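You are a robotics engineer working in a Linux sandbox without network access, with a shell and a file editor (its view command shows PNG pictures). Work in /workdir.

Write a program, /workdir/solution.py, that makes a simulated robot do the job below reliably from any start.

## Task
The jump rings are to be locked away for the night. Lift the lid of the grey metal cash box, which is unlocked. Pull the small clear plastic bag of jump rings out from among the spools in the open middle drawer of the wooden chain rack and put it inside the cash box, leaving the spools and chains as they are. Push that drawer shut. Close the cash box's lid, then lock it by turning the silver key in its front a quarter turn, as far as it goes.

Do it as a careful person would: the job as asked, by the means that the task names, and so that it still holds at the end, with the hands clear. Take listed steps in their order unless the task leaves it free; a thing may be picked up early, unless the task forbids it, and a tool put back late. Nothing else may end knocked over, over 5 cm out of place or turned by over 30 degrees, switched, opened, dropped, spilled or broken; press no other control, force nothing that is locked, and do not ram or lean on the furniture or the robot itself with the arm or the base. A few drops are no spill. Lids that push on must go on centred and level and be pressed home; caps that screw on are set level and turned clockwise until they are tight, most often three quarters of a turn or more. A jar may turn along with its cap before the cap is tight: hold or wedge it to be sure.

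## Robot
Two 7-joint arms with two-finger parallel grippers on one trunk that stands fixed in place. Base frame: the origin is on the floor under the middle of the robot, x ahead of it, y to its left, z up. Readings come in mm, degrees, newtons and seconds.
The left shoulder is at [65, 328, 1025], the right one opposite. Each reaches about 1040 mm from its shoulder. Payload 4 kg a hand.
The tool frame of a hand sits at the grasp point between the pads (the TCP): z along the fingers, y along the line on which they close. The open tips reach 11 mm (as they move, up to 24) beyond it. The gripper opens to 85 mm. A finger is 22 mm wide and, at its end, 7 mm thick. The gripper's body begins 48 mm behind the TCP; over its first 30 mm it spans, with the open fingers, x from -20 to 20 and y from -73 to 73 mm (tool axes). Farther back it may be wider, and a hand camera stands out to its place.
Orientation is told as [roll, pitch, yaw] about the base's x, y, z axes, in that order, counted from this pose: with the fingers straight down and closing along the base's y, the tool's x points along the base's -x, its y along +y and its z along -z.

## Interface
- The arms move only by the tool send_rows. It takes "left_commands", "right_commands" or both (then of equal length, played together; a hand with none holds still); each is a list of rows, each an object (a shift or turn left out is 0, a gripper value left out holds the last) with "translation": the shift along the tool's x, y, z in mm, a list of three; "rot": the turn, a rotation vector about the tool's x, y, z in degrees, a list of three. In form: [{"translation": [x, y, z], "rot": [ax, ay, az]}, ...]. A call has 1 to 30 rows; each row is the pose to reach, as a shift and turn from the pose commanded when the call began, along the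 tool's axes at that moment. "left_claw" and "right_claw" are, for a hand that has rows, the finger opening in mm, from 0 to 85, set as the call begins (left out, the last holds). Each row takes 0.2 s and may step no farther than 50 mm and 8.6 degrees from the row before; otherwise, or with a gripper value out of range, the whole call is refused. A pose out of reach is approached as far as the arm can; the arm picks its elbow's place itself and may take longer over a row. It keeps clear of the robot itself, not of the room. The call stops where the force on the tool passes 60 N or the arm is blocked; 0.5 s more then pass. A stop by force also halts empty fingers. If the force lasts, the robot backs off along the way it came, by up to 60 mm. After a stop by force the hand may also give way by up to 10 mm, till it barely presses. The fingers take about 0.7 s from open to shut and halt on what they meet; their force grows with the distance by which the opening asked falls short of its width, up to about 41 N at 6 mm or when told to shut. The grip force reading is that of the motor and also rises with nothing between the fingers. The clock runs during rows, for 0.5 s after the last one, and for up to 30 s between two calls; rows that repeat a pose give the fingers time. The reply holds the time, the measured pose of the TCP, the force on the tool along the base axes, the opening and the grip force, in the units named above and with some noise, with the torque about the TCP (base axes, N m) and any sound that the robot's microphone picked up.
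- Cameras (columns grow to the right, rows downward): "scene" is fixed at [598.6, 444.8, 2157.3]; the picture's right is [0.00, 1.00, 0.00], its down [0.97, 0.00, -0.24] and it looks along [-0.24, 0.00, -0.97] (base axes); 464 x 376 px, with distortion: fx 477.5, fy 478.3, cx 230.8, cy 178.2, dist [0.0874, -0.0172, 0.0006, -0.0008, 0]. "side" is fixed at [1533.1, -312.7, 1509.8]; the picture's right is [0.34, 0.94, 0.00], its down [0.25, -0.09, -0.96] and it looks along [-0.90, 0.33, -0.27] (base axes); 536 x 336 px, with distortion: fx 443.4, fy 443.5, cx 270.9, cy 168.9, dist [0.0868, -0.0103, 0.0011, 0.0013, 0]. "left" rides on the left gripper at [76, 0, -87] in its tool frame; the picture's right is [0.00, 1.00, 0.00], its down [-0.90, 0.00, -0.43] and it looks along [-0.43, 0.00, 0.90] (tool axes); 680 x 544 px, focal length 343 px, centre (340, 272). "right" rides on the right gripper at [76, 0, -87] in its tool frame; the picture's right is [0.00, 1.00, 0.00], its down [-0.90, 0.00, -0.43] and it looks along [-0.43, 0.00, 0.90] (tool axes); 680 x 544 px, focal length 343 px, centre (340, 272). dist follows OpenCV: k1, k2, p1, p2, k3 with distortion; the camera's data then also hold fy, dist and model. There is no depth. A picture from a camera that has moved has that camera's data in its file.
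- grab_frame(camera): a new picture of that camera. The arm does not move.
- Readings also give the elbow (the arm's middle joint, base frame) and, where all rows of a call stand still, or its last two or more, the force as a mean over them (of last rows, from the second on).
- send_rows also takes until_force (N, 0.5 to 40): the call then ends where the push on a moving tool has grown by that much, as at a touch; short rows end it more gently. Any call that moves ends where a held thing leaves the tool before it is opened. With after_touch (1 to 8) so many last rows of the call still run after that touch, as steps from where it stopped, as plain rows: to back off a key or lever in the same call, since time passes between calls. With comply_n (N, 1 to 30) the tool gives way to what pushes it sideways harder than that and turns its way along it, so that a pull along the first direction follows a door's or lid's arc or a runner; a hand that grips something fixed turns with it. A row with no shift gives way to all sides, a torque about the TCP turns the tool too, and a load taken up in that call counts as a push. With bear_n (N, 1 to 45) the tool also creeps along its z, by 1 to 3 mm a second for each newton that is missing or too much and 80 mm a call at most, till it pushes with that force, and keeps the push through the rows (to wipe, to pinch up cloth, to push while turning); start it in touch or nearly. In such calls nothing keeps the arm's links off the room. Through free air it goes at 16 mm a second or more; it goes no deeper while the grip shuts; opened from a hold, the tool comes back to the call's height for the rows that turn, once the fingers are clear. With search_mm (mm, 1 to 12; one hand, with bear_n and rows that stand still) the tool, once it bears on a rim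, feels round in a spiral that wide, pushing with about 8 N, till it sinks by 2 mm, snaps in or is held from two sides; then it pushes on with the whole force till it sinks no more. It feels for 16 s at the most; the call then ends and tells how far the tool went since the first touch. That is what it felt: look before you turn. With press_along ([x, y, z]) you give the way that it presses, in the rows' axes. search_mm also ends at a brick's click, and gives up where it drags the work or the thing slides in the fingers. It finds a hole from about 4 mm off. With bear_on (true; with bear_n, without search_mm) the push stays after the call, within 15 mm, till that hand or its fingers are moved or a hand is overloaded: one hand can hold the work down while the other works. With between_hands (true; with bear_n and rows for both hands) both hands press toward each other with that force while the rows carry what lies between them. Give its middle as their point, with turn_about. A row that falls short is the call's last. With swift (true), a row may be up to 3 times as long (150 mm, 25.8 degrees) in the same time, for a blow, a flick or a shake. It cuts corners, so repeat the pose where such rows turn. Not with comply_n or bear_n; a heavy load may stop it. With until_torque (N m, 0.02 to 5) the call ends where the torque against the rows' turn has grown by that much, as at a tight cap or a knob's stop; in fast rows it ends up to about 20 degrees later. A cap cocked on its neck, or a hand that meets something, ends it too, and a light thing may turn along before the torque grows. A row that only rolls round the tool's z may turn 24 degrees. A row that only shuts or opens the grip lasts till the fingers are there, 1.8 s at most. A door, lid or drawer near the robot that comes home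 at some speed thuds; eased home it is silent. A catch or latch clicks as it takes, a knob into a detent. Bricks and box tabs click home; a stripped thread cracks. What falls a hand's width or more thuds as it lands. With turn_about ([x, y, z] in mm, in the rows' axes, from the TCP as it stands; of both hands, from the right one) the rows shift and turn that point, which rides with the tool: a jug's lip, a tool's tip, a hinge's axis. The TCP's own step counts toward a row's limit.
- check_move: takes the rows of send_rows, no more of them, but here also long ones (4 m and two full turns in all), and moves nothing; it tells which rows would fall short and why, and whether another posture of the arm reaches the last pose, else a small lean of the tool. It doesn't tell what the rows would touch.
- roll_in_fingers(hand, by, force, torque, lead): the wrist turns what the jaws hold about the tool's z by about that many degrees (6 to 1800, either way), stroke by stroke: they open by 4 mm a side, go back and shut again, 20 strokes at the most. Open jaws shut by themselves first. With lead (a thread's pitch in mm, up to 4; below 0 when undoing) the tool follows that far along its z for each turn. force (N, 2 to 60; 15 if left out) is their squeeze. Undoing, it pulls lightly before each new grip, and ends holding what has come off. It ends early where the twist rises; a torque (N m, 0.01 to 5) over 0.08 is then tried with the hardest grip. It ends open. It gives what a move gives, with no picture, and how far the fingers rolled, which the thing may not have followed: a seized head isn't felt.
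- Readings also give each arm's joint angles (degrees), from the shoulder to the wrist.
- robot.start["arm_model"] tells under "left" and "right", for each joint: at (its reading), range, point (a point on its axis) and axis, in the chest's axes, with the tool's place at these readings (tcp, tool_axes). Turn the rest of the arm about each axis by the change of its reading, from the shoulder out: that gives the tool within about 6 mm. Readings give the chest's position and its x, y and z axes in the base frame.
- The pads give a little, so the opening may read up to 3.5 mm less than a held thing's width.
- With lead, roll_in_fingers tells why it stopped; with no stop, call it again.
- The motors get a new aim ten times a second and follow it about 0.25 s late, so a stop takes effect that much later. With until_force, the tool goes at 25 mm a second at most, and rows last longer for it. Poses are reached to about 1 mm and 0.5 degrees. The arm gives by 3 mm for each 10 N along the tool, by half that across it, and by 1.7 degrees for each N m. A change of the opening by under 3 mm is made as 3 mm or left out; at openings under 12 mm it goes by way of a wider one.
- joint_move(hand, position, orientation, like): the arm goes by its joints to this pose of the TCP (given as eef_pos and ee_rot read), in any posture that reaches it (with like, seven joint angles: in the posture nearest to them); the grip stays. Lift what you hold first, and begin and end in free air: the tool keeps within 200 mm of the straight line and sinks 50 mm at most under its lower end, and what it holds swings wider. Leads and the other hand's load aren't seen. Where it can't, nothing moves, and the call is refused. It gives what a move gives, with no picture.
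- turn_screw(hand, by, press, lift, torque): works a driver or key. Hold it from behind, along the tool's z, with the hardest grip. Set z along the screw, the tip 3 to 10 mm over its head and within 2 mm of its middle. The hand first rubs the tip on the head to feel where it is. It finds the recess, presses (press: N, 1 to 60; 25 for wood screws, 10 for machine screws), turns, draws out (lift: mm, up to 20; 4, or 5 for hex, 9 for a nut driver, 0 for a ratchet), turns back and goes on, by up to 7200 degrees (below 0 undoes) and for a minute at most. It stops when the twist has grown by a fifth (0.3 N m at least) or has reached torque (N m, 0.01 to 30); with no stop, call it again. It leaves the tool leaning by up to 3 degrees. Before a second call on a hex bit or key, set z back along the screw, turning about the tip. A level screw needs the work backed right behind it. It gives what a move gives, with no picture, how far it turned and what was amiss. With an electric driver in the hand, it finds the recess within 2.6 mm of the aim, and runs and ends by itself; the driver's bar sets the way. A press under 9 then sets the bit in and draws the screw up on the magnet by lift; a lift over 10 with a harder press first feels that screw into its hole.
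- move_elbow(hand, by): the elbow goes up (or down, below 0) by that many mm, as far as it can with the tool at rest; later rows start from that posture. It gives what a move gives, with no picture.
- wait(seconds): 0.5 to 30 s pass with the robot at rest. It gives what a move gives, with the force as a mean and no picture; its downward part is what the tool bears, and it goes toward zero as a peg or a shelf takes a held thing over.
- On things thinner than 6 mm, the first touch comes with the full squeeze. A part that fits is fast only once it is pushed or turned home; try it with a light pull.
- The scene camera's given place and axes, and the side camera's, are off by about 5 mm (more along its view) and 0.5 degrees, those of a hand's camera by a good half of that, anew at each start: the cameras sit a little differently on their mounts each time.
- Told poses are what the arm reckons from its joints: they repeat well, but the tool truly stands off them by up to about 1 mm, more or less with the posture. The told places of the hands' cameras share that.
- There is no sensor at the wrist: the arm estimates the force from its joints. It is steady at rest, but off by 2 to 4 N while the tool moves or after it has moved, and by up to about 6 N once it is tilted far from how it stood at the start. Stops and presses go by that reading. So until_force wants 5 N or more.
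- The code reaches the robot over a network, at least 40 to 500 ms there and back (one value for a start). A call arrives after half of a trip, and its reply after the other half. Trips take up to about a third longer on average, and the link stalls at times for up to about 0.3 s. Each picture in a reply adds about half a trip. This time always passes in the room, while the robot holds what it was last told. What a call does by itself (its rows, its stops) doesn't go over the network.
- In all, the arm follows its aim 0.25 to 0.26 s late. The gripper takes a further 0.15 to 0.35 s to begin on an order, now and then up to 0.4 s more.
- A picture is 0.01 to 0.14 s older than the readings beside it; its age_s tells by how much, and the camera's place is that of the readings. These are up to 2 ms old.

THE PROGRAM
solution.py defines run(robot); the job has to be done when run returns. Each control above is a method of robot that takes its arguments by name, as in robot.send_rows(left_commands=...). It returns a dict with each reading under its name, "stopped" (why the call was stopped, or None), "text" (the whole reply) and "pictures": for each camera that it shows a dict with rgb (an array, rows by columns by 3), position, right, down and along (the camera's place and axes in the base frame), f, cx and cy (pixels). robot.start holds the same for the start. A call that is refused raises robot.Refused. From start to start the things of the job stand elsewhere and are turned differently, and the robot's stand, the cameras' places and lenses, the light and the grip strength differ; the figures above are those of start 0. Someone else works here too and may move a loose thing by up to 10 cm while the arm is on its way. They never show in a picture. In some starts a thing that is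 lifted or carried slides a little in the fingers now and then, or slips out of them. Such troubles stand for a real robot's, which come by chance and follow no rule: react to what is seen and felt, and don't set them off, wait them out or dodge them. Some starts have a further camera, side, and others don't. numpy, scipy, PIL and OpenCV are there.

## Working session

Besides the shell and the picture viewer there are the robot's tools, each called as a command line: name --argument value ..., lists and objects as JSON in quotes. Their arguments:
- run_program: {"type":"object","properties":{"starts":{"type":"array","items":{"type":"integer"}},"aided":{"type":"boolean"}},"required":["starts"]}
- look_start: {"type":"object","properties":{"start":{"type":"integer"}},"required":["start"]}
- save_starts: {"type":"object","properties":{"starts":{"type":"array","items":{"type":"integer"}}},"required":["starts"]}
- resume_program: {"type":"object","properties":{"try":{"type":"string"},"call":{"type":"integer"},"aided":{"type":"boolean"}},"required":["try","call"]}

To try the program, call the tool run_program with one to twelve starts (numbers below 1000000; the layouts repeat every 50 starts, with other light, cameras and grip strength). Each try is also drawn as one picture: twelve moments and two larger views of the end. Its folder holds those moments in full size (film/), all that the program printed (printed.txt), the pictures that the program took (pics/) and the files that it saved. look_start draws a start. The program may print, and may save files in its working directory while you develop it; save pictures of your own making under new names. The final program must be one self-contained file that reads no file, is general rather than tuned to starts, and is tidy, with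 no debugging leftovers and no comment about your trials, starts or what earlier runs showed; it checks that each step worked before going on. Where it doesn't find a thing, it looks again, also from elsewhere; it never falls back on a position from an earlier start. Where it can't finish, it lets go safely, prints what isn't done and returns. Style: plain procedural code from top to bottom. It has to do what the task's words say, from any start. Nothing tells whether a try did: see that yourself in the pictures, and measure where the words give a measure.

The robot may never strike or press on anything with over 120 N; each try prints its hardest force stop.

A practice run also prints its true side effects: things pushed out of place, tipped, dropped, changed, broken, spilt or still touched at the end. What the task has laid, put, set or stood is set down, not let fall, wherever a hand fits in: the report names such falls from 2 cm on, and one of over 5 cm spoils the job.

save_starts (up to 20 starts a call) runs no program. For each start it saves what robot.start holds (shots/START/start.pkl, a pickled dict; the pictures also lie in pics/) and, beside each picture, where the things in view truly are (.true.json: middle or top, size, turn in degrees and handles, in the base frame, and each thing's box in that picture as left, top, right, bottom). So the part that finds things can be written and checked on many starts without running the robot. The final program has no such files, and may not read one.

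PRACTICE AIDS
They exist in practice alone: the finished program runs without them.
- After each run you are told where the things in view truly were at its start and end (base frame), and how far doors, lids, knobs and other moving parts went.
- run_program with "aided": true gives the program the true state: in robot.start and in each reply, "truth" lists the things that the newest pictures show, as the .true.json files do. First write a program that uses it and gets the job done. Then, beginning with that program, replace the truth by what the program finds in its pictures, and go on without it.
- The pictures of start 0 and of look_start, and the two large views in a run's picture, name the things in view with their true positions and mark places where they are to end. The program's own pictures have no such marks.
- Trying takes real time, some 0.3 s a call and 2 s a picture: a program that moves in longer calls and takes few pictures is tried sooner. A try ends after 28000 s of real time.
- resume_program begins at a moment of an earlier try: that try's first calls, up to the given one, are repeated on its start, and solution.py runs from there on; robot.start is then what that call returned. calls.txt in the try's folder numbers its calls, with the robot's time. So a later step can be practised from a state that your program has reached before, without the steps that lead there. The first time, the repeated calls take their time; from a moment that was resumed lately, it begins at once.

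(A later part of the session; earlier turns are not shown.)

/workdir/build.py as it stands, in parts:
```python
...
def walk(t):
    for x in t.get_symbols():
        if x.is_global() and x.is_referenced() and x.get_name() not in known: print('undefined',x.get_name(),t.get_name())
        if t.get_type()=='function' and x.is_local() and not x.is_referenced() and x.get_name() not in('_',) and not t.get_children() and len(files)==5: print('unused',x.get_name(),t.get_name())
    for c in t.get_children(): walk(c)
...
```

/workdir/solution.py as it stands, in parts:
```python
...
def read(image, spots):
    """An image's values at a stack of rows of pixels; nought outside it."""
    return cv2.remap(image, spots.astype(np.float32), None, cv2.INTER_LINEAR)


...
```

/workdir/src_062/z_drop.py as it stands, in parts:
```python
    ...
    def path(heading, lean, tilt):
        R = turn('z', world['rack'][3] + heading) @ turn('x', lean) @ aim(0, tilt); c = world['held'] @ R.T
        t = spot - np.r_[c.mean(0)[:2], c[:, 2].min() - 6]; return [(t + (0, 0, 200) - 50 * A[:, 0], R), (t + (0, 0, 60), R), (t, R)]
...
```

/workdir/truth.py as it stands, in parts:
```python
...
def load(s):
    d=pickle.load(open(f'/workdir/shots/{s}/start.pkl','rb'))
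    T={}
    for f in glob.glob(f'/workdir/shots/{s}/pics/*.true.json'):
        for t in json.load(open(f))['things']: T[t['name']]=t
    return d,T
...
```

run_program --starts '[737,738,740,742,743,744]'

```text
start 737: the program ran to its end; ended at 263 s after 102 calls; force stops 0; side effects: none; picture: runs/062_start737/film.png
truly, at the start (base frame, mm): cash box lid middle [658.0, -146.0, 1016.0], turned to -0.0 degrees (shut 0.0, open 105.0); small bag of jump rings middle [610.0, 400.0, 1111.0], turned 31.0 degrees; middle chain drawer middle [571.0, 359.0, 1106.0], slid to 125.0 (shut 0.0, open 125.0); cash box key middle [570.0, -165.0, 969.0], turned to 90.0 degrees (shut 0.0, open 90.0); green enamel chain middle [530.0, 354.0, 1126.0]; gold figaro chain middle [530.0, 373.0, 1125.0]; red enamel chain middle [530.0, 295.0, 1125.0]; gold rolo chain middle [529.0, 393.0, 1124.0]; blue enamel chain middle [529.0, 275.0, 1124.0]; green bead chain middle [529.0, 255.0, 1123.0]; gold wheat chain middle [530.0, 415.0, 1127.0]; right looped gold chain middle [532.0, 294.0, 1064.0]; gold cable chain middle [530.0, 433.0, 1126.0]; left looped gold chain middle [532.0, 418.0, 1062.0]; fine gold chain middle [529.0, 494.0, 1124.0]; green enamel chain spool middle [596.0, 371.0, 1102.0], turned -90.0 degrees
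truly, at the end (base frame, mm): cash box lid middle [656.0, -147.0, 1016.0], turned to -0.0 degrees (shut 0.0, open 105.0); small bag of jump rings middle [702.0, -206.0, 943.0], turned 18.0 degrees; cash box top [663.0, -143.0, 943.0], turned -74.0 degrees; middle chain drawer middle [696.0, 359.0, 1106.0], slid to 0.0 (shut 0.0, open 125.0); cash box key middle [569.0, -169.0, 974.0], turned to -0.0 degrees (shut 0.0, open 90.0)
truly, parts that move: cash box lid turns from 0 (shut) to 105 (open) degrees: -0 at the start, -0 to 105 on the way, -0 at the end; middle chain drawer slides from 0 (shut) to 125 (open) mm: 125 at the start, -0 to 125 on the way, 0 at the end; cash box key turns from 0 (shut) to 90 (open) degrees: 90 at the start, -0 to 90 on the way, -0 at the end; welder power key slides from 0 (shut) to 2 (open) mm: -0 at the start, -0 to -0 on the way, -0 at the end; top chain drawer slides from 0 (shut) to 125 (open) mm: 0 at the start, 0 to 0 on the way, 0 at the end

start 738: the program ran to its end; ended at 257 s after 101 calls; force stops 0; side effects: none; picture: runs/062_start738/film.png
truly, at the start (base frame, mm): cash box lid middle [771.0, -152.0, 1016.0], turned to -0.0 degrees (shut 0.0, open 105.0); small bag of jump rings middle [710.0, 350.0, 1111.0], turned 31.0 degrees; middle chain drawer middle [671.0, 309.0, 1106.0], slid to 125.0 (shut 0.0, open 125.0); cash box key middle [681.0, -157.0, 969.0], turned to 90.0 degrees (shut 0.0, open 90.0); gold rolo chain spool middle [695.0, 357.0, 1102.0], turned -90.0 degrees; green enamel chain spool middle [696.0, 321.0, 1102.0], turned -90.0 degrees; gold cable chain spool middle [696.0, 391.0, 1102.0], turned -90.0 degrees; red enamel chain spool middle [696.0, 252.0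, 1109.0], turned -90.0 degrees; gold ring chain spool middle [700.0, 423.0, 1102.0], turned -90.0 degrees; gold bar chain spool middle [694.0, 460.0, 1102.0], turned -90.0 degrees; gold figaro chain spool middle [726.0, 340.0, 1102.0], turned -90.0 degrees; gold wheat chain spool middle [728.0, 375.0, 1102.0], turned -90.0 degrees; gold paperclip chain spool middle [729.0, 304.0, 1102.0], turned -90.0 degrees; garnet bead chain spool middle [695.0, 179.0, 1102.0], turned -90.0 degrees; empty spool middle [728.0, 266.0, 1102.0], turned -90.0 degrees; short empty spool middle [727.0, 407.0, 1093.0], turned -90.0 degrees
truly, at the end (base frame, mm): cash box lid middle [761.0, -152.0, 1016.0], turned to -0.0 degrees (shut 0.0, open 105.0); small bag of jump rings middle [779.0, -226.0, 943.0], turned -9.0 degrees; cash box top [769.0, -150.0, 943.0], turned -88.0 degrees; middle chain drawer middle [796.0, 309.0, 1106.0], slid to 0.0 (shut 0.0, open 125.0); cash box key middle [671.0, -154.0, 974.0], turned to -0.0 degrees (shut 0.0, open 90.0)
truly, parts that move: cash box lid turns from 0 (shut) to 105 (open) degrees: -0 at the start, -0 to 105 on the way, -0 at the end; middle chain drawer slides from 0 (shut) to 125 (open) mm: 125 at the start, -0 to 125 on the way, 0 at the end; cash box key turns from 0 (shut) to 90 (open) degrees: 90 at the start, -0 to 90 on the way, -0 at the end; welder power key slides from 0 (shut) to 2 (open) mm: -0 at the start, -0 to -0 on the way, -0 at the end; top chain drawer slides from 0 (shut) to 125 (open) mm: 0 at the start, 0 to 0 on the way, 0 at the end

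start 740: the program ran to its end; ended at 296 s after 107 calls; force stops 0; side effects: none; picture: runs/062_start740/film.png
truly, at the start (base frame, mm): cash box lid middle [662.0, -114.0, 1016.0], turned to -0.0 degrees (shut 0.0, open 105.0); small bag of jump rings middle [610.0, 400.0, 1111.0], turned 31.0 degrees; middle chain drawer middle [571.0, 359.0, 1106.0], slid to 125.0 (shut 0.0, open 125.0); cash box key middle [572.0, -124.0, 969.0], turned to 90.0 degrees (shut 0.0, open 90.0); gold figaro chain middle [530.0, 373.0, 1125.0]; gold rolo chain middle [529.0, 393.0, 1124.0]; blue enamel chain middle [529.0, 275.0, 1124.0]; green bead chain middle [529.0, 255.0, 1123.0]; gold wheat chain middle [530.0, 415.0, 1127.0]; right looped gold chain middle [532.0, 294.0, 1064.0]; pink bead chain middle [529.0, 236.0, 1124.0]; left looped gold chain middle [532.0, 418.0, 1062.0]; fine gold chain middle [529.0, 494.0, 1124.0]; green enamel chain spool middle [596.0, 371.0, 1102.0], turned -90.0 degrees; red enamel chain spool middle [596.0, 302.0, 1109.0], turned -90.0 degrees; gold rolo chain spool middle [595.0, 407.0, 1102.0], turned -90.0 degrees
truly, at the end (base frame, mm): cash box lid middle [656.0, -114.0, 1016.0], turned to -0.0 degrees (shut 0.0, open 105.0); small bag of jump rings middle [693.0, -178.0, 943.0], turned 11.0 degrees; cash box top [663.0, -112.0, 943.0], turned -83.0 degrees; middle chain drawer middle [696.0, 359.0, 1106.0], slid to 0.0 (shut 0.0, open 125.0); cash box key middle [566.0, -123.0, 974.0], turned to 0.0 degrees (shut 0.0, open 90.0)
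truly, parts that move: cash box lid turns from 0 (shut) to 105 (open) degrees: -0 at the start, -0 to 105 on the way, -0 at the end; middle chain drawer slides from 0 (shut) to 125 (open) mm: 125 at the start, -0 to 125 on the way, 0 at the end; cash box key turns from 0 (shut) to 90 (open) degrees: 90 at the start, -0 to 90 on the way, 0 at the end; top chain drawer slides from 0 (shut) to 125 (open) mm: 0 at the start, 0 to 0 on the way, 0 at the end

start 742: the program ran to its end; ended at 259 s after 101 calls; force stops 0; side effects: none; picture: runs/062_start742/film.png
truly, at the start (base frame, mm): cash box lid middle [722.0, -330.0, 1016.0], turned to -0.0 degrees (shut 0.0, open 105.0); small bag of jump rings middle [660.0, 300.0, 1111.0], turned 31.0 degrees; middle chain drawer middle [621.0, 259.0, 1106.0], slid to 125.0 (shut 0.0, open 125.0); cash box key middle [632.0, -327.0, 969.0], turned to 90.0 degrees (shut 0.0, open 90.0); left looped gold chain middle [582.0, 318.0, 1062.0]; gold cable chain spool middle [646.0, 341.0, 1102.0], turned -90.0 degrees; gold rolo chain spool middle [645.0, 307.0, 1102.0], turned -90.0 degrees; gold ring chain spool middle [650.0, 373.0, 1102.0], turned -90.0 degrees; green enamel chain spool middle [646.0, 271.0, 1102.0], turned -90.0 degrees; gold bar chain spool middle [644.0, 410.0, 1102.0], turned -90.0 degrees; red enamel chain spool middle [646.0, 202.0, 1109.0], turned -90.0 degrees; gold wheat chain spool middle [678.0, 325.0, 1102.0], turned -90.0 degrees; short empty spool middle [677.0, 357.0, 1093.0], turned -90.0 degrees; fine gold chain spool middle [675.0, 391.0, 1104.0], turned -90.0 degrees; gold figaro chain spool middle [676.0, 290.0, 1102.0], turned -90.0 degrees; gold curb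 chain spool middle [674.0, 421.0, 1104.0], turned -90.0 degrees
truly, at the end (base frame, mm): cash box lid middle [717.0, -326.0, 1016.0], turned to -0.0 degrees (shut 0.0, open 105.0); small bag of jump rings middle [741.0, -359.0, 943.0], turned 3.0 degrees; cash box top [724.0, -325.0, 943.0], turned -91.0 degrees; middle chain drawer middle [746.0, 259.0, 1106.0], slid to 0.0 (shut 0.0, open 125.0); cash box key middle [627.0, -322.0, 974.0], turned to -0.0 degrees (shut 0.0, open 90.0)
truly, parts that move: cash box lid turns from 0 (shut) to 105 (open) degrees: -0 at the start, -0 to 105 on the way, -0 at the end; middle chain drawer slides from 0 (shut) to 125 (open) mm: 125 at the start, -0 to 125 on the way, 0 at the end; cash box key turns from 0 (shut) to 90 (open) degrees: 90 at the start, -0 to 90 on the way, -0 at the end; welder power key slides from 0 (shut) to 2 (open) mm: -0 at the start, -0 to -0 on the way, -0 at the end; weld energy dial turns from 0 (shut) to 90 (open) degrees: 0 at the start, 0 to 0 on the way, 0 at the end; top chain drawer slides from 0 (shut) to 125 (open) mm: 0 at the start, 0 to 0 on the way, 0 at the end

start 743: the program ran to its end; ended at 297 s after 104 calls; force stops 0; side effects: none; picture: runs/062_start743/film.png
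truly, at the start (base frame, mm): cash box lid middle [660.0, -163.0, 1016.0], turned to -0.0 degrees (shut 0.0, open 105.0); small bag of jump rings middle [610.0, 400.0, 1111.0], turned 31.0 degrees; middle chain drawer middle [571.0, 359.0, 1106.0], slid to 125.0 (shut 0.0, open 125.0); cash box key middle [571.0, -154.0, 969.0], turned to 90.0 degrees (shut 0.0, open 90.0); gold rolo chain middle [529.0, 393.0, 1124.0]; blue enamel chain middle [529.0, 275.0, 1124.0]; green bead chain middle [529.0, 255.0, 1123.0]; gold wheat chain middle [530.0, 415.0, 1127.0]; right looped gold chain middle [532.0, 294.0, 1064.0]; left looped gold chain middle [532.0, 418.0, 1062.0]; green enamel chain spool middle [596.0, 371.0, 1102.0], turned -90.0 degrees; red enamel chain spool middle [596.0, 302.0, 1109.0], turned -90.0 degrees; gold rolo chain spool middle [595.0, 407.0, 1102.0], turned -90.0 degrees; garnet bead chain spool middle [595.0, 229.0, 1102.0], turned -90.0 degrees; gold cable chain spool middle [596.0, 441.0, 1102.0], turned -90.0 degrees; empty spool middle [628.0, 316.0, 1102.0], turned -90.0 degrees
truly, at the end (base frame, mm): cash box lid middle [656.0, -164.0, 1016.0], turned to -0.0 degrees (shut 0.0, open 105.0); small bag of jump rings middle [676.0, -235.0, 943.0], turned -2.0 degrees; middle chain drawer middle [696.0, 359.0, 1106.0], slid to 0.0 (shut 0.0, open 125.0); cash box key middle [567.0, -155.0, 974.0], turned to -0.0 degrees (shut 0.0, open 90.0)
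truly, parts that move: cash box lid turns from 0 (shut) to 105 (open) degrees: -0 at the start, -0 to 105 on the way, -0 at the end; middle chain drawer slides from 0 (shut) to 125 (open) mm: 125 at the start, -0 to 125 on the way, 0 at the end; cash box key turns from 0 (shut) to 90 (open) degrees: 90 at the start, -0 to 90 on the way, -0 at the end; welder power key slides from 0 (shut) to 2 (open) mm: -0 at the start, -0 to -0 on the way, -0 at the end; weld energy dial turns from 0 (shut) to 90 (open) degrees: 0 at the start, 0 to 0 on the way, 0 at the end; top chain drawer slides from 0 (shut) to 125 (open) mm: 0 at the start, 0 to 0 on the way, 0 at the end

start 744: the program ran to its end; ended at 274 s after 110 calls; force stops 0; side effects: none; picture: runs/062_start744/film.png
truly, at the start (base frame, mm): cash box lid middle [623.0, -137.0, 1016.0], turned to -0.0 degrees (shut 0.0, open 105.0); small bag of jump rings middle [560.0, 300.0, 1111.0], turned 31.0 degrees; middle chain drawer middle [521.0, 259.0, 1106.0], slid to 125.0 (shut 0.0, open 125.0); cash box key middle [533.0, -150.0, 969.0], turned to 90.0 degrees (shut 0.0, open 90.0); gold cable chain middle [480.0, 333.0, 1126.0]; gold ring chain middle [480.0, 354.0, 1125.0]; gold wheat chain middle [480.0, 315.0, 1127.0]; gold bar chain middle [479.0, 373.0, 1124.0]; gold rolo chain middle [479.0, 293.0, 1124.0]; fine gold chain middle [479.0, 394.0, 1124.0]; gold figaro chain middle [480.0, 273.0, 1125.0]; left looped gold chain middle [482.0, 318.0, 1062.0]; double gold curb chain middle [480.0, 414.0, 1128.0]; green enamel chain middle [480.0, 254.0, 1126.0]; rainbow enamel chain middle [480.0, 215.0, 1127.0]; gold cable chain spool middle [546.0, 341.0, 1102.0], turned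 -90.0 degrees
truly, at the end (base frame, mm): cash box lid middle [619.0, -135.0, 1016.0], turned to -0.0 degrees (shut 0.0, open 105.0); small bag of jump rings middle [654.0, -204.0, 943.0], turned 11.0 degrees; cash box top [626.0, -133.0, 943.0], turned -79.0 degrees; middle chain drawer middle [646.0, 259.0, 1106.0], slid to 0.0 (shut 0.0, open 125.0); cash box key middle [530.0, -150.0, 974.0], turned to -0.0 degrees (shut 0.0, open 90.0)
truly, parts that move: cash box lid turns from 0 (shut) to 105 (open) degrees: -0 at the start, -0 to 105 on the way, -0 at the end; middle chain drawer slides from 0 (shut) to 125 (open) mm: 125 at the start, -0 to 125 on the way, 0 at the end; cash box key turns from 0 (shut) to 90 (open) degrees: 90 at the start, -0 to 90 on the way, -0 at the end; top chain drawer slides from 0 (shut) to 125 (open) mm: 0 at the start, 0 to 0 on the way, 0 at the end
```

```bash
cd /workdir && python - <<'E'
import ast,builtins
src=open('solution.py').read(); t=ast.parse(src)
top=set(dir(builtins))
for n in t.body:
    if isinstance(n,(ast.FunctionDef,ast.ClassDef)): top.add(n.name)
    elif isinstance(n,(ast.Import,ast.ImportFrom)): top|={a.asname or a.name for a in n.names}
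    else: top|={m.id for m in ast.walk(n) if isinstance(m,ast.Name) and isinstance(m.ctx,ast.Store)}
loads={m.id for m in ast.walk(t) if isinstance(m,ast.Name) and isinstance(m.ctx,ast.Load)}
print('unused top',top-set(dir(builtins))-loads)
for f in t.body:
    if isinstance(f,ast.FunctionDef):
        st={m.id for m in ast.walk(f) if isinstance(m,ast.Name) and isinstance(m.ctx,ast.Store)}|{m.arg for m in ast.walk(f) if isinstance(m,ast.arg)}|{m.name for m in ast.walk(f) if isinstance(m,(ast.FunctionDef,ast.ExceptHandler)) and m is not f and m.name}
        ld={m.id for m in ast.walk(f) if isinstance(m,ast.Name) and isinstance(m.ctx,ast.Load)}
        if st-ld-{'_'}: print('unused',f.name,st-ld-{'_'})
        if ld-st-top: print('undefined',f.name,ld-st-top)
E
grep -n "#" solution.py; cat runs/062_*/printed.txt | head
```

```text
unused top {'run'}
39:# ---------------------------------------------------------------- geometry
76:# ---------------------------------------------------------------- the arms
280:# ---------------------------------------------------------------- matching outlines in pictures
400:# ---------------------------------------------------------------- the cash box
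443:# ---------------------------------------------------------------- the chain rack
470:# ---------------------------------------------------------------- the bag
546:# ---------------------------------------------------------------- paths of the hand
695:# ---------------------------------------------------------------- finding things
848:# ---------------------------------------------------------------- the steps
```

run_program --starts '[745,747,748,749,757,779]'

```text
start 745: the program ran to its end; ended at 262 s after 100 calls; force stops 0; side effects: none; picture: runs/063_start745/film.png
truly, at the start (base frame, mm): cash box lid middle [635.0, -52.0, 1016.0], turned to -0.0 degrees (shut 0.0, open 105.0); small bag of jump rings middle [560.0, 400.0, 1111.0], turned 31.0 degrees; middle chain drawer middle [521.0, 359.0, 1106.0], slid to 125.0 (shut 0.0, open 125.0); cash box key middle [548.0, -31.0, 969.0], turned to 90.0 degrees (shut 0.0, open 90.0); gold paperclip chain middle [480.0, 335.0, 1127.0]; green enamel chain middle [480.0, 354.0, 1126.0]; rainbow enamel chain middle [480.0, 315.0, 1127.0]; gold figaro chain middle [480.0, 373.0, 1125.0]; red enamel chain middle [480.0, 295.0, 1125.0]; gold rolo chain middle [479.0, 393.0, 1124.0]; blue enamel chain middle [479.0, 275.0, 1124.0]; green bead chain middle [479.0, 255.0, 1123.0]; gold wheat chain middle [480.0, 415.0, 1127.0]; right looped gold chain middle [482.0, 294.0, 1064.0]; left looped gold chain middle [482.0, 418.0, 1062.0]; gold ring chain middle [480.0, 454.0, 1125.0]
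truly, at the end (base frame, mm): cash box lid middle [633.0, -51.0, 1016.0], turned to -0.0 degrees (shut 0.0, open 105.0); small bag of jump rings middle [644.0, -132.0, 943.0], turned -8.0 degrees; middle chain drawer middle [646.0, 359.0, 1106.0], slid to 0.0 (shut 0.0, open 125.0); cash box key middle [545.0, -31.0, 974.0], turned to -0.0 degrees (shut 0.0, open 90.0)
truly, parts that move: cash box lid turns from 0 (shut) to 105 (open) degrees: -0 at the start, -0 to 105 on the way, -0 at the end; middle chain drawer slides from 0 (shut) to 125 (open) mm: 125 at the start, -0 to 125 on the way, 0 at the end; cash box key turns from 0 (shut) to 90 (open) degrees: 90 at the start, -0 to 90 on the way, -0 at the end; top chain drawer slides from 0 (shut) to 125 (open) mm: 0 at the start, 0 to 0 on the way, 0 at the end

start 747: the program ran to its end; ended at 256 s after 101 calls; force stops 0; side effects: none; picture: runs/063_start747/film.png
truly, at the start (base frame, mm): cash box lid middle [831.0, -143.0, 1016.0], turned to -0.0 degrees (shut 0.0, open 105.0); small bag of jump rings middle [760.0, 300.0, 1111.0], turned 31.0 degrees; middle chain drawer middle [721.0, 259.0, 1106.0], slid to 125.0 (shut 0.0, open 125.0); cash box key middle [741.0, -140.0, 969.0], turned to 90.0 degrees (shut 0.0, open 90.0); gold rolo chain spool middle [745.0, 307.0, 1102.0], turned -90.0 degrees; gold cable chain spool middle [746.0, 341.0, 1102.0], turned -90.0 degrees; green enamel chain spool middle [746.0, 271.0, 1102.0], turned -90.0 degrees; gold bar chain spool middle [744.0, 410.0, 1102.0], turned -90.0 degrees; gold ring chain spool middle [750.0, 373.0, 1102.0], turned -90.0 degrees; red enamel chain spool middle [746.0, 202.0, 1109.0], turned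 -90.0 degrees; gold wheat chain spool middle [778.0, 325.0, 1102.0], turned -90.0 degrees; short empty spool middle [777.0, 357.0, 1093.0], turned -90.0 degrees; fine gold chain spool middle [775.0, 391.0, 1104.0], turned -90.0 degrees; gold figaro chain spool middle [776.0, 290.0, 1102.0], turned -90.0 degrees; gold paperclip chain spool middle [779.0, 254.0, 1102.0], turned -90.0 degrees; empty spool middle [778.0, 216.0, 1102.0], turned -90.0 degrees
truly, at the end (base frame, mm): cash box lid middle [826.0, -144.0, 1016.0], turned to -0.0 degrees (shut 0.0, open 105.0); small bag of jump rings middle [849.0, -187.0, 943.0], turned -1.0 degrees; cash box top [834.0, -143.0, 943.0], turned -91.0 degrees; middle chain drawer middle [846.0, 259.0, 1106.0], slid to 0.0 (shut 0.0, open 125.0); cash box key middle [736.0, -141.0, 974.0], turned to 0.0 degrees (shut 0.0, open 90.0)
truly, parts that move: cash box lid turns from 0 (shut) to 105 (open) degrees: -0 at the start, -0 to 105 on the way, -0 at the end; middle chain drawer slides from 0 (shut) to 125 (open) mm: 125 at the start, -0 to 125 on the way, 0 at the end; cash box key turns from 0 (shut) to 90 (open) degrees: 90 at the start, -0 to 90 on the way, 0 at the end; top chain drawer slides from 0 (shut) to 125 (open) mm: 0 at the start, 0 to 0 on the way, 0 at the end

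start 748: the program ran to its end; ended at 295 s after 102 calls; force stops 0; side effects: none; picture: runs/063_start748/film.png
truly, at the start (base frame, mm): cash box lid middle [807.0, -114.0, 1016.0], turned to -0.0 degrees (shut 0.0, open 105.0); small bag of jump rings middle [760.0, 400.0, 1111.0], turned 31.0 degrees; middle chain drawer middle [721.0, 359.0, 1106.0], slid to 125.0 (shut 0.0, open 125.0); cash box key middle [718.0, -121.0, 969.0], turned to 90.0 degrees (shut 0.0, open 90.0); green enamel chain spool middle [746.0, 371.0, 1102.0], turned -90.0 degrees; red enamel chain spool middle [746.0, 302.0, 1109.0], turned -90.0 degrees; gold rolo chain spool middle [745.0, 407.0, 1102.0], turned -90.0 degrees; garnet bead chain spool middle [745.0, 229.0, 1102.0], turned -90.0 degrees; gold cable chain spool middle [746.0, 441.0, 1102.0], turned -90.0 degrees; gold ring chain spool middle [750.0, 473.0, 1102.0], turned -90.0 degrees; empty spool middle [778.0, 316.0, 1102.0], turned -90.0 degrees; gold paperclip chain spool middle [779.0, 354.0, 1102.0], turned -90.0 degrees; gold figaro chain spool middle [776.0, 390.0, 1102.0], turned -90.0 degrees; tagged empty spool middle [778.0, 282.0, 1102.0], turned -90.0 degrees; gold bar chain spool middle [744.0, 510.0, 1102.0], turned -90.0 degrees; gold wheat chain spool middle [778.0, 425.0, 1102.0], turned -90.0 degrees
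truly, at the end (base frame, mm): cash box lid middle [803.0, -115.0, 1016.0], turned to -0.0 degrees (shut 0.0, open 105.0); small bag of jump rings middle [833.0, -186.0, 943.0], turned -2.0 degrees; cash box top [811.0, -113.0, 943.0], turned -84.0 degrees; middle chain drawer middle [846.0, 359.0, 1106.0], slid to 0.0 (shut 0.0, open 125.0); cash box key middle [714.0, -122.0, 974.0], turned to 0.0 degrees (shut 0.0, open 90.0)
truly, parts that move: cash box lid turns from 0 (shut) to 105 (open) degrees: -0 at the start, -0 to 105 on the way, -0 at the end; middle chain drawer slides from 0 (shut) to 125 (open) mm: 125 at the start, -0 to 125 on the way, 0 at the end; cash box key turns from 0 (shut) to 90 (open) degrees: 90 at the start, -0 to 90 on the way, 0 at the end; welder power key slides from 0 (shut) to 2 (open) mm: -0 at the start, -0 to -0 on the way, -0 at the end; top chain drawer slides from 0 (shut) to 125 (open) mm: 0 at the start, 0 to 0 on the way, 0 at the end

start 749: the program ran to its end; ended at 264 s after 101 calls; force stops 0; side effects: none; picture: runs/063_start749/film.png
truly, at the start (base frame, mm): cash box lid middle [696.0, -178.0, 1016.0], turned to -0.0 degrees (shut 0.0, open 105.0); small bag of jump rings middle [610.0, 350.0, 1111.0], turned 31.0 degrees; middle chain drawer middle [571.0, 309.0, 1106.0], slid to 125.0 (shut 0.0, open 125.0); cash box key middle [607.0, -195.0, 969.0], turned to 90.0 degrees (shut 0.0, open 90.0); gold rolo chain middle [529.0, 343.0, 1124.0]; gold figaro chain middle [530.0, 323.0, 1125.0]; gold wheat chain middle [530.0, 365.0, 1127.0]; green enamel chain middle [530.0, 304.0, 1126.0]; gold ring chain middle [530.0, 404.0, 1125.0]; rainbow enamel chain middle [530.0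, 265.0, 1127.0]; left looped gold chain middle [532.0, 368.0, 1062.0]; gold bar chain middle [529.0, 423.0, 1124.0]; red enamel chain middle [530.0, 245.0, 1125.0]; right looped gold chain middle [532.0, 244.0, 1064.0]; gold rolo chain spool middle [595.0, 357.0, 1102.0], turned -90.0 degrees; green enamel chain spool middle [596.0, 321.0, 1102.0], turned -90.0 degrees
truly, at the end (base frame, mm): cash box lid middle [689.0, -181.0, 1016.0], turned to -0.0 degrees (shut 0.0, open 105.0); small bag of jump rings middle [738.0, -253.0, 943.0], turned 17.0 degrees; cash box top [696.0, -178.0, 943.0], turned -77.0 degrees; middle chain drawer middle [696.0, 309.0, 1106.0], slid to 0.0 (shut 0.0, open 125.0); cash box key middle [601.0, -198.0, 974.0], turned to -0.0 degrees (shut 0.0, open 90.0)
truly, parts that move: cash box lid turns from 0 (shut) to 105 (open) degrees: -0 at the start, -0 to 105 on the way, -0 at the end; middle chain drawer slides from 0 (shut) to 125 (open) mm: 125 at the start, -0 to 125 on the way, 0 at the end; cash box key turns from 0 (shut) to 90 (open) degrees: 90 at the start, -0 to 90 on the way, -0 at the end; welder power key slides from 0 (shut) to 2 (open) mm: -0 at the start, -0 to -0 on the way, -0 at the end; top chain drawer slides from 0 (shut) to 125 (open) mm: 0 at the start, 0 to 0 on the way, 0 at the end

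start 757: the program ran to its end; ended at 252 s after 105 calls; force stops 0; side effects: none; picture: runs/063_start757/film.png
truly, at the start (base frame, mm): cash box lid middle [541.0, -1.0, 1016.0], turned to -0.0 degrees (shut 0.0, open 105.0); small bag of jump rings middle [510.0, 450.0, 1111.0], turned 31.0 degrees; middle chain drawer middle [471.0, 409.0, 1106.0], slid to 125.0 (shut 0.0, open 125.0); cash box key middle [451.0, -9.0, 969.0], turned to 90.0 degrees (shut 0.0, open 90.0); blue enamel chain middle [429.0, 325.0, 1124.0]; red enamel chain middle [430.0, 345.0, 1125.0]; green bead chain middle [429.0, 305.0, 1123.0]; rainbow enamel chain middle [430.0, 365.0, 1127.0]; pink bead chain middle [429.0, 286.0, 1124.0]; gold paperclip chain middle [430.0, 385.0, 1127.0]; turquoise bead chain middle [430.0, 267.0, 1125.0]; green enamel chain middle [430.0, 404.0, 1126.0]; right looped gold chain middle [432.0, 344.0, 1064.0]; gold rolo chain middle [429.0, 443.0, 1124.0]; red enamel chain spool middle [496.0, 352.0, 1109.0], turned -90.0 degrees; garnet bead chain spool middle [495.0, 279.0, 1102.0], turned -90.0 degrees
truly, at the end (base frame, mm): cash box lid middle [535.0, 0.0, 1016.0], turned to -0.0 degrees (shut 0.0, open 105.0); small bag of jump rings middle [563.0, -32.0, 943.0], turned 8.0 degrees; middle chain drawer middle [596.0, 409.0, 1106.0], slid to 0.0 (shut 0.0, open 125.0); cash box key middle [445.0, -8.0, 974.0], turned to -0.0 degrees (shut 0.0, open 90.0); chunky paperclip chain middle [590.0, 347.0, 1248.0]; long oval chain middle [589.0, 369.0, 1245.0]; rose gold heart chain middle [590.0, 268.0, 1251.0]; gold disc chain middle [590.0, 388.0, 1248.0]; large gold paperclip chain middle [590.0, 249.0, 1248.0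]; gold heart chain middle [589.0, 406.0, 1244.0]; gold twist chain middle [589.0, 427.0, 1246.0]; double paperclip chain middle [589.0, 447.0, 1246.0]; double gold cable chain middle [587.0, 466.0, 1232.0]
truly, parts that move: cash box lid turns from 0 (shut) to 105 (open) degrees: -0 at the start, -0 to 105 on the way, -0 at the end; middle chain drawer slides from 0 (shut) to 125 (open) mm: 125 at the start, -0 to 125 on the way, 0 at the end; cash box key turns from 0 (shut) to 90 (open) degrees: 90 at the start, -0 to 90 on the way, -0 at the end; top chain drawer slides from 0 (shut) to 125 (open) mm: 0 at the start, 0 to 0 on the way, 0 at the end

start 779: the program ran to its end; ended at 276 s after 104 calls; force stops 0; side effects: none; picture: runs/063_start779/film.png
truly, at the start (base frame, mm): cash box lid middle [702.0, -228.0, 1016.0], turned to -0.0 degrees (shut 0.0, open 105.0); small bag of jump rings middle [660.0, 300.0, 1111.0], turned 31.0 degrees; middle chain drawer middle [621.0, 259.0, 1106.0], slid to 125.0 (shut 0.0, open 125.0); cash box key middle [613.0, -217.0, 969.0], turned to 90.0 degrees (shut 0.0, open 90.0); left looped gold chain middle [582.0, 318.0, 1062.0]; gold cable chain spool middle [646.0, 341.0, 1102.0], turned -90.0 degrees; gold rolo chain spool middle [645.0, 307.0, 1102.0], turned -90.0 degrees; gold ring chain spool middle [650.0, 373.0, 1102.0], turned -90.0 degrees; green enamel chain spool middle [646.0, 271.0, 1102.0], turned -90.0 degrees; gold bar chain spool middle [644.0, 410.0, 1102.0], turned -90.0 degrees; red enamel chain spool middle [646.0, 202.0, 1109.0], turned -90.0 degrees; gold wheat chain spool middle [678.0, 325.0, 1102.0], turned -90.0 degrees; short empty spool middle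 [677.0, 357.0, 1093.0], turned -90.0 degrees; fine gold chain spool middle [675.0, 391.0, 1104.0], turned -90.0 degrees; gold figaro chain spool middle [676.0, 290.0, 1102.0], turned -90.0 degrees; gold curb chain spool middle [674.0, 421.0, 1104.0], turned -90.0 degrees
truly, at the end (base frame, mm): cash box lid middle [696.0, -223.0, 1016.0], turned to -0.0 degrees (shut 0.0, open 105.0); small bag of jump rings middle [704.0, -265.0, 943.0], turned -16.0 degrees; cash box top [703.0, -223.0, 943.0], turned -97.0 degrees; middle chain drawer middle [746.0, 259.0, 1106.0], slid to 0.0 (shut 0.0, open 125.0); cash box key middle [606.0, -210.0, 974.0], turned to -0.0 degrees (shut 0.0, open 90.0)
truly, parts that move: cash box lid turns from 0 (shut) to 105 (open) degrees: -0 at the start, -0 to 105 on the way, -0 at the end; middle chain drawer slides from 0 (shut) to 125 (open) mm: 125 at the start, -0 to 125 on the way, 0 at the end; cash box key turns from 0 (shut) to 90 (open) degrees: 90 at the start, -0 to 90 on the way, -0 at the end; top chain drawer slides from 0 (shut) to 125 (open) mm: 0 at the start, 0 to 0 on the way, 0 at the end; welder power key slides from 0 (shut) to 2 (open) mm: -0 at the start, -0 to -0 on the way, -0 at the end
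```

View /workdir/runs/063_start779/film.png

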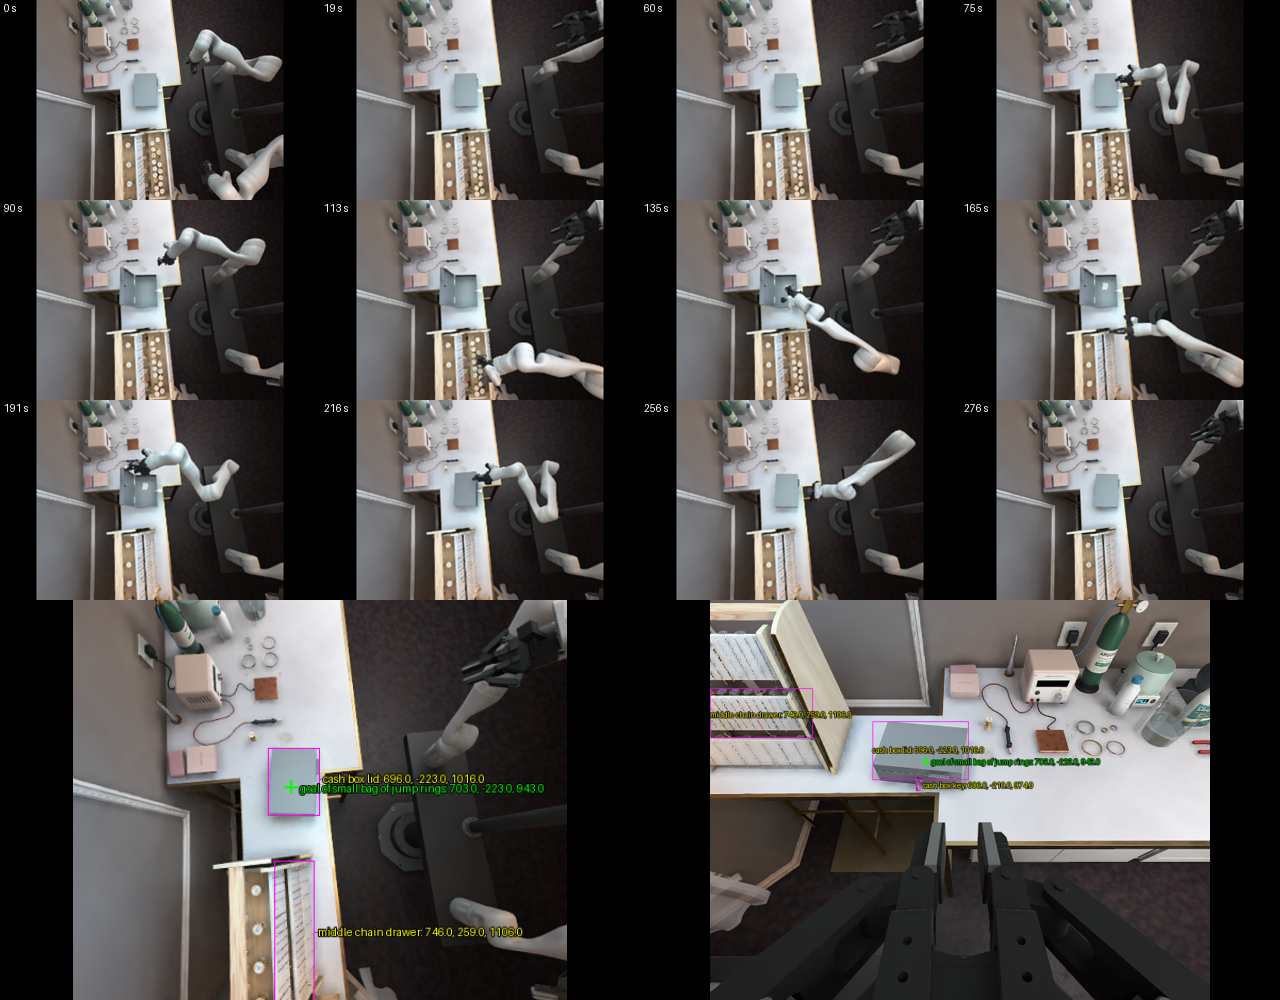

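```bash
cd /workdir && cat runs/063_*/printed.txt | head; python - <<'E'
import glob,json,os
seen={}
for d in sorted(glob.glob('shots/*')):
    try: n=int(os.path.basename(d))
    except: continue
    if n%50 in seen: continue
    T={}
    for f in glob.glob(d+'/**/*.true.json',recursive=True):
        j=json.load(open(f)); j=j if isinstance(j,list) else j.get('things',[])
        for t in j: T[t['name']]=t
    if 'middle chain drawer' in T and 'cash box lid' in T:
        seen[n%50]=(T['middle chain drawer']['centre'][:2],[round(a,2) for a in T['middle chain drawer']['axis'][:2]],T['cash box lid']['centre'][:2])
for k in sorted(seen): print(k,*seen[k])
E
```

```text
0 [150.0, 658.0] [-0.71, -0.71] [494.0, 413.0]
1 [521.0, 359.0] [-1.0, 0.0] [590.0, -75.0]
2 [521.0, 359.0] [-1.0, 0.0] [593.0, -98.0]
3 [521.0, 309.0] [-1.0, 0.0] [637.0, -191.0]
4 [571.0, 309.0] [-1.0, 0.0] [649.0, -88.0]
5 [621.0, 259.0] [-1.0, 0.0] [717.0, -237.0]
6 [571.0, 309.0] [-1.0, 0.0] [652.0, -254.0]
7 [471.0, 409.0] [-1.0, 0.0] [541.0, -1.0]
8 [721.0, 259.0] [-1.0, 0.0] [823.0, -163.0]
9 [521.0, 259.0] [-1.0, 0.0] [631.0, -186.0]
10 [571.0, 609.0] [-1.0, 0.0] [661.0, 105.0]
11 [621.0, 259.0] [-1.0, 0.0] [714.0, -185.0]
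12 [905.0, 98.0] [-0.71, 0.71] [664.0, -269.0]
13 [521.0, 259.0] [-1.0, 0.0] [610.0, -270.0]
14 [521.0, 159.0] [-1.0, 0.0] [644.0, -288.0]
15 [521.0, 309.0] [-1.0, 0.0] [596.0, -118.0]
16 [571.0, 359.0] [-1.0, 0.0] [641.0, -137.0]
17 [521.0, 459.0] [-1.0, 0.0] [618.0, -37.0]
18 [521.0, 359.0] [-1.0, 0.0] [635.0, -66.0]
19 [471.0, 409.0] [-1.0, 0.0] [568.0, -24.0]
20 [521.0, 359.0] [-1.0, 0.0] [610.0, -124.0]
21 [721.0, 259.0] [-1.0, 0.0] [804.0, -269.0]
22 [521.0, 259.0] [-1.0, 0.0] [602.0, -209.0]
23 [671.0, 309.0] [-1.0, 0.0] [774.0, -189.0]
24 [521.0, 359.0] [-1.0, 0.0] [618.0, -82.0]
25 [571.0, 209.0] [-1.0, 0.0] [646.0, -215.0]
26 [521.0, 409.0] [-1.0, 0.0] [634.0, -93.0]
27 [471.0, 409.0] [-1.0, 0.0] [564.0, -22.0]
28 [471.0, 409.0] [-1.0, 0.0] [570.0, -56.0]
29 [621.0, 259.0] [-1.0, 0.0] [702.0, -228.0]
30 [521.0, 409.0] [-1.0, 0.0] [615.0, 12.0]
31 [521.0, 259.0] [-1.0, 0.0] [636.0, -209.0]
32 [571.0, 409.0] [-1.0, 0.0] [654.0, -176.0]
33 [521.0, 359.0] [-1.0, 0.0] [599.0, -132.0]
34 [571.0, 209.0] [-1.0, 0.0] [648.0, -242.0]
35 [521.0, 259.0] [-1.0, 0.0] [629.0, -197.0]
36 [905.0, 98.0] [-0.71, 0.71] [679.0, -284.0]
37 [571.0, 359.0] [-1.0, 0.0] [658.0, -146.0]
38 [671.0, 309.0] [-1.0, 0.0] [771.0, -152.0]
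39 [834.0, 27.0] [-0.71, 0.71] [563.0, -371.0]
40 [571.0, 359.0] [-1.0, 0.0] [662.0, -114.0]
41 [905.0, 98.0] [-0.71, 0.71] [658.0, -298.0]
42 [621.0, 259.0] [-1.0, 0.0] [722.0, -330.0]
43 [571.0, 359.0] [-1.0, 0.0] [660.0, -163.0]
44 [521.0, 259.0] [-1.0, 0.0] [623.0, -137.0]
45 [521.0, 359.0] [-1.0, 0.0] [635.0, -52.0]
46 [79.0, 658.0] [-0.71, -0.71] [487.0, 424.0]
47 [721.0, 259.0] [-1.0, 0.0] [831.0, -143.0]
48 [721.0, 359.0] [-1.0, 0.0] [807.0, -114.0]
49 [571.0, 309.0] [-1.0, 0.0] [696.0, -178.0]
```

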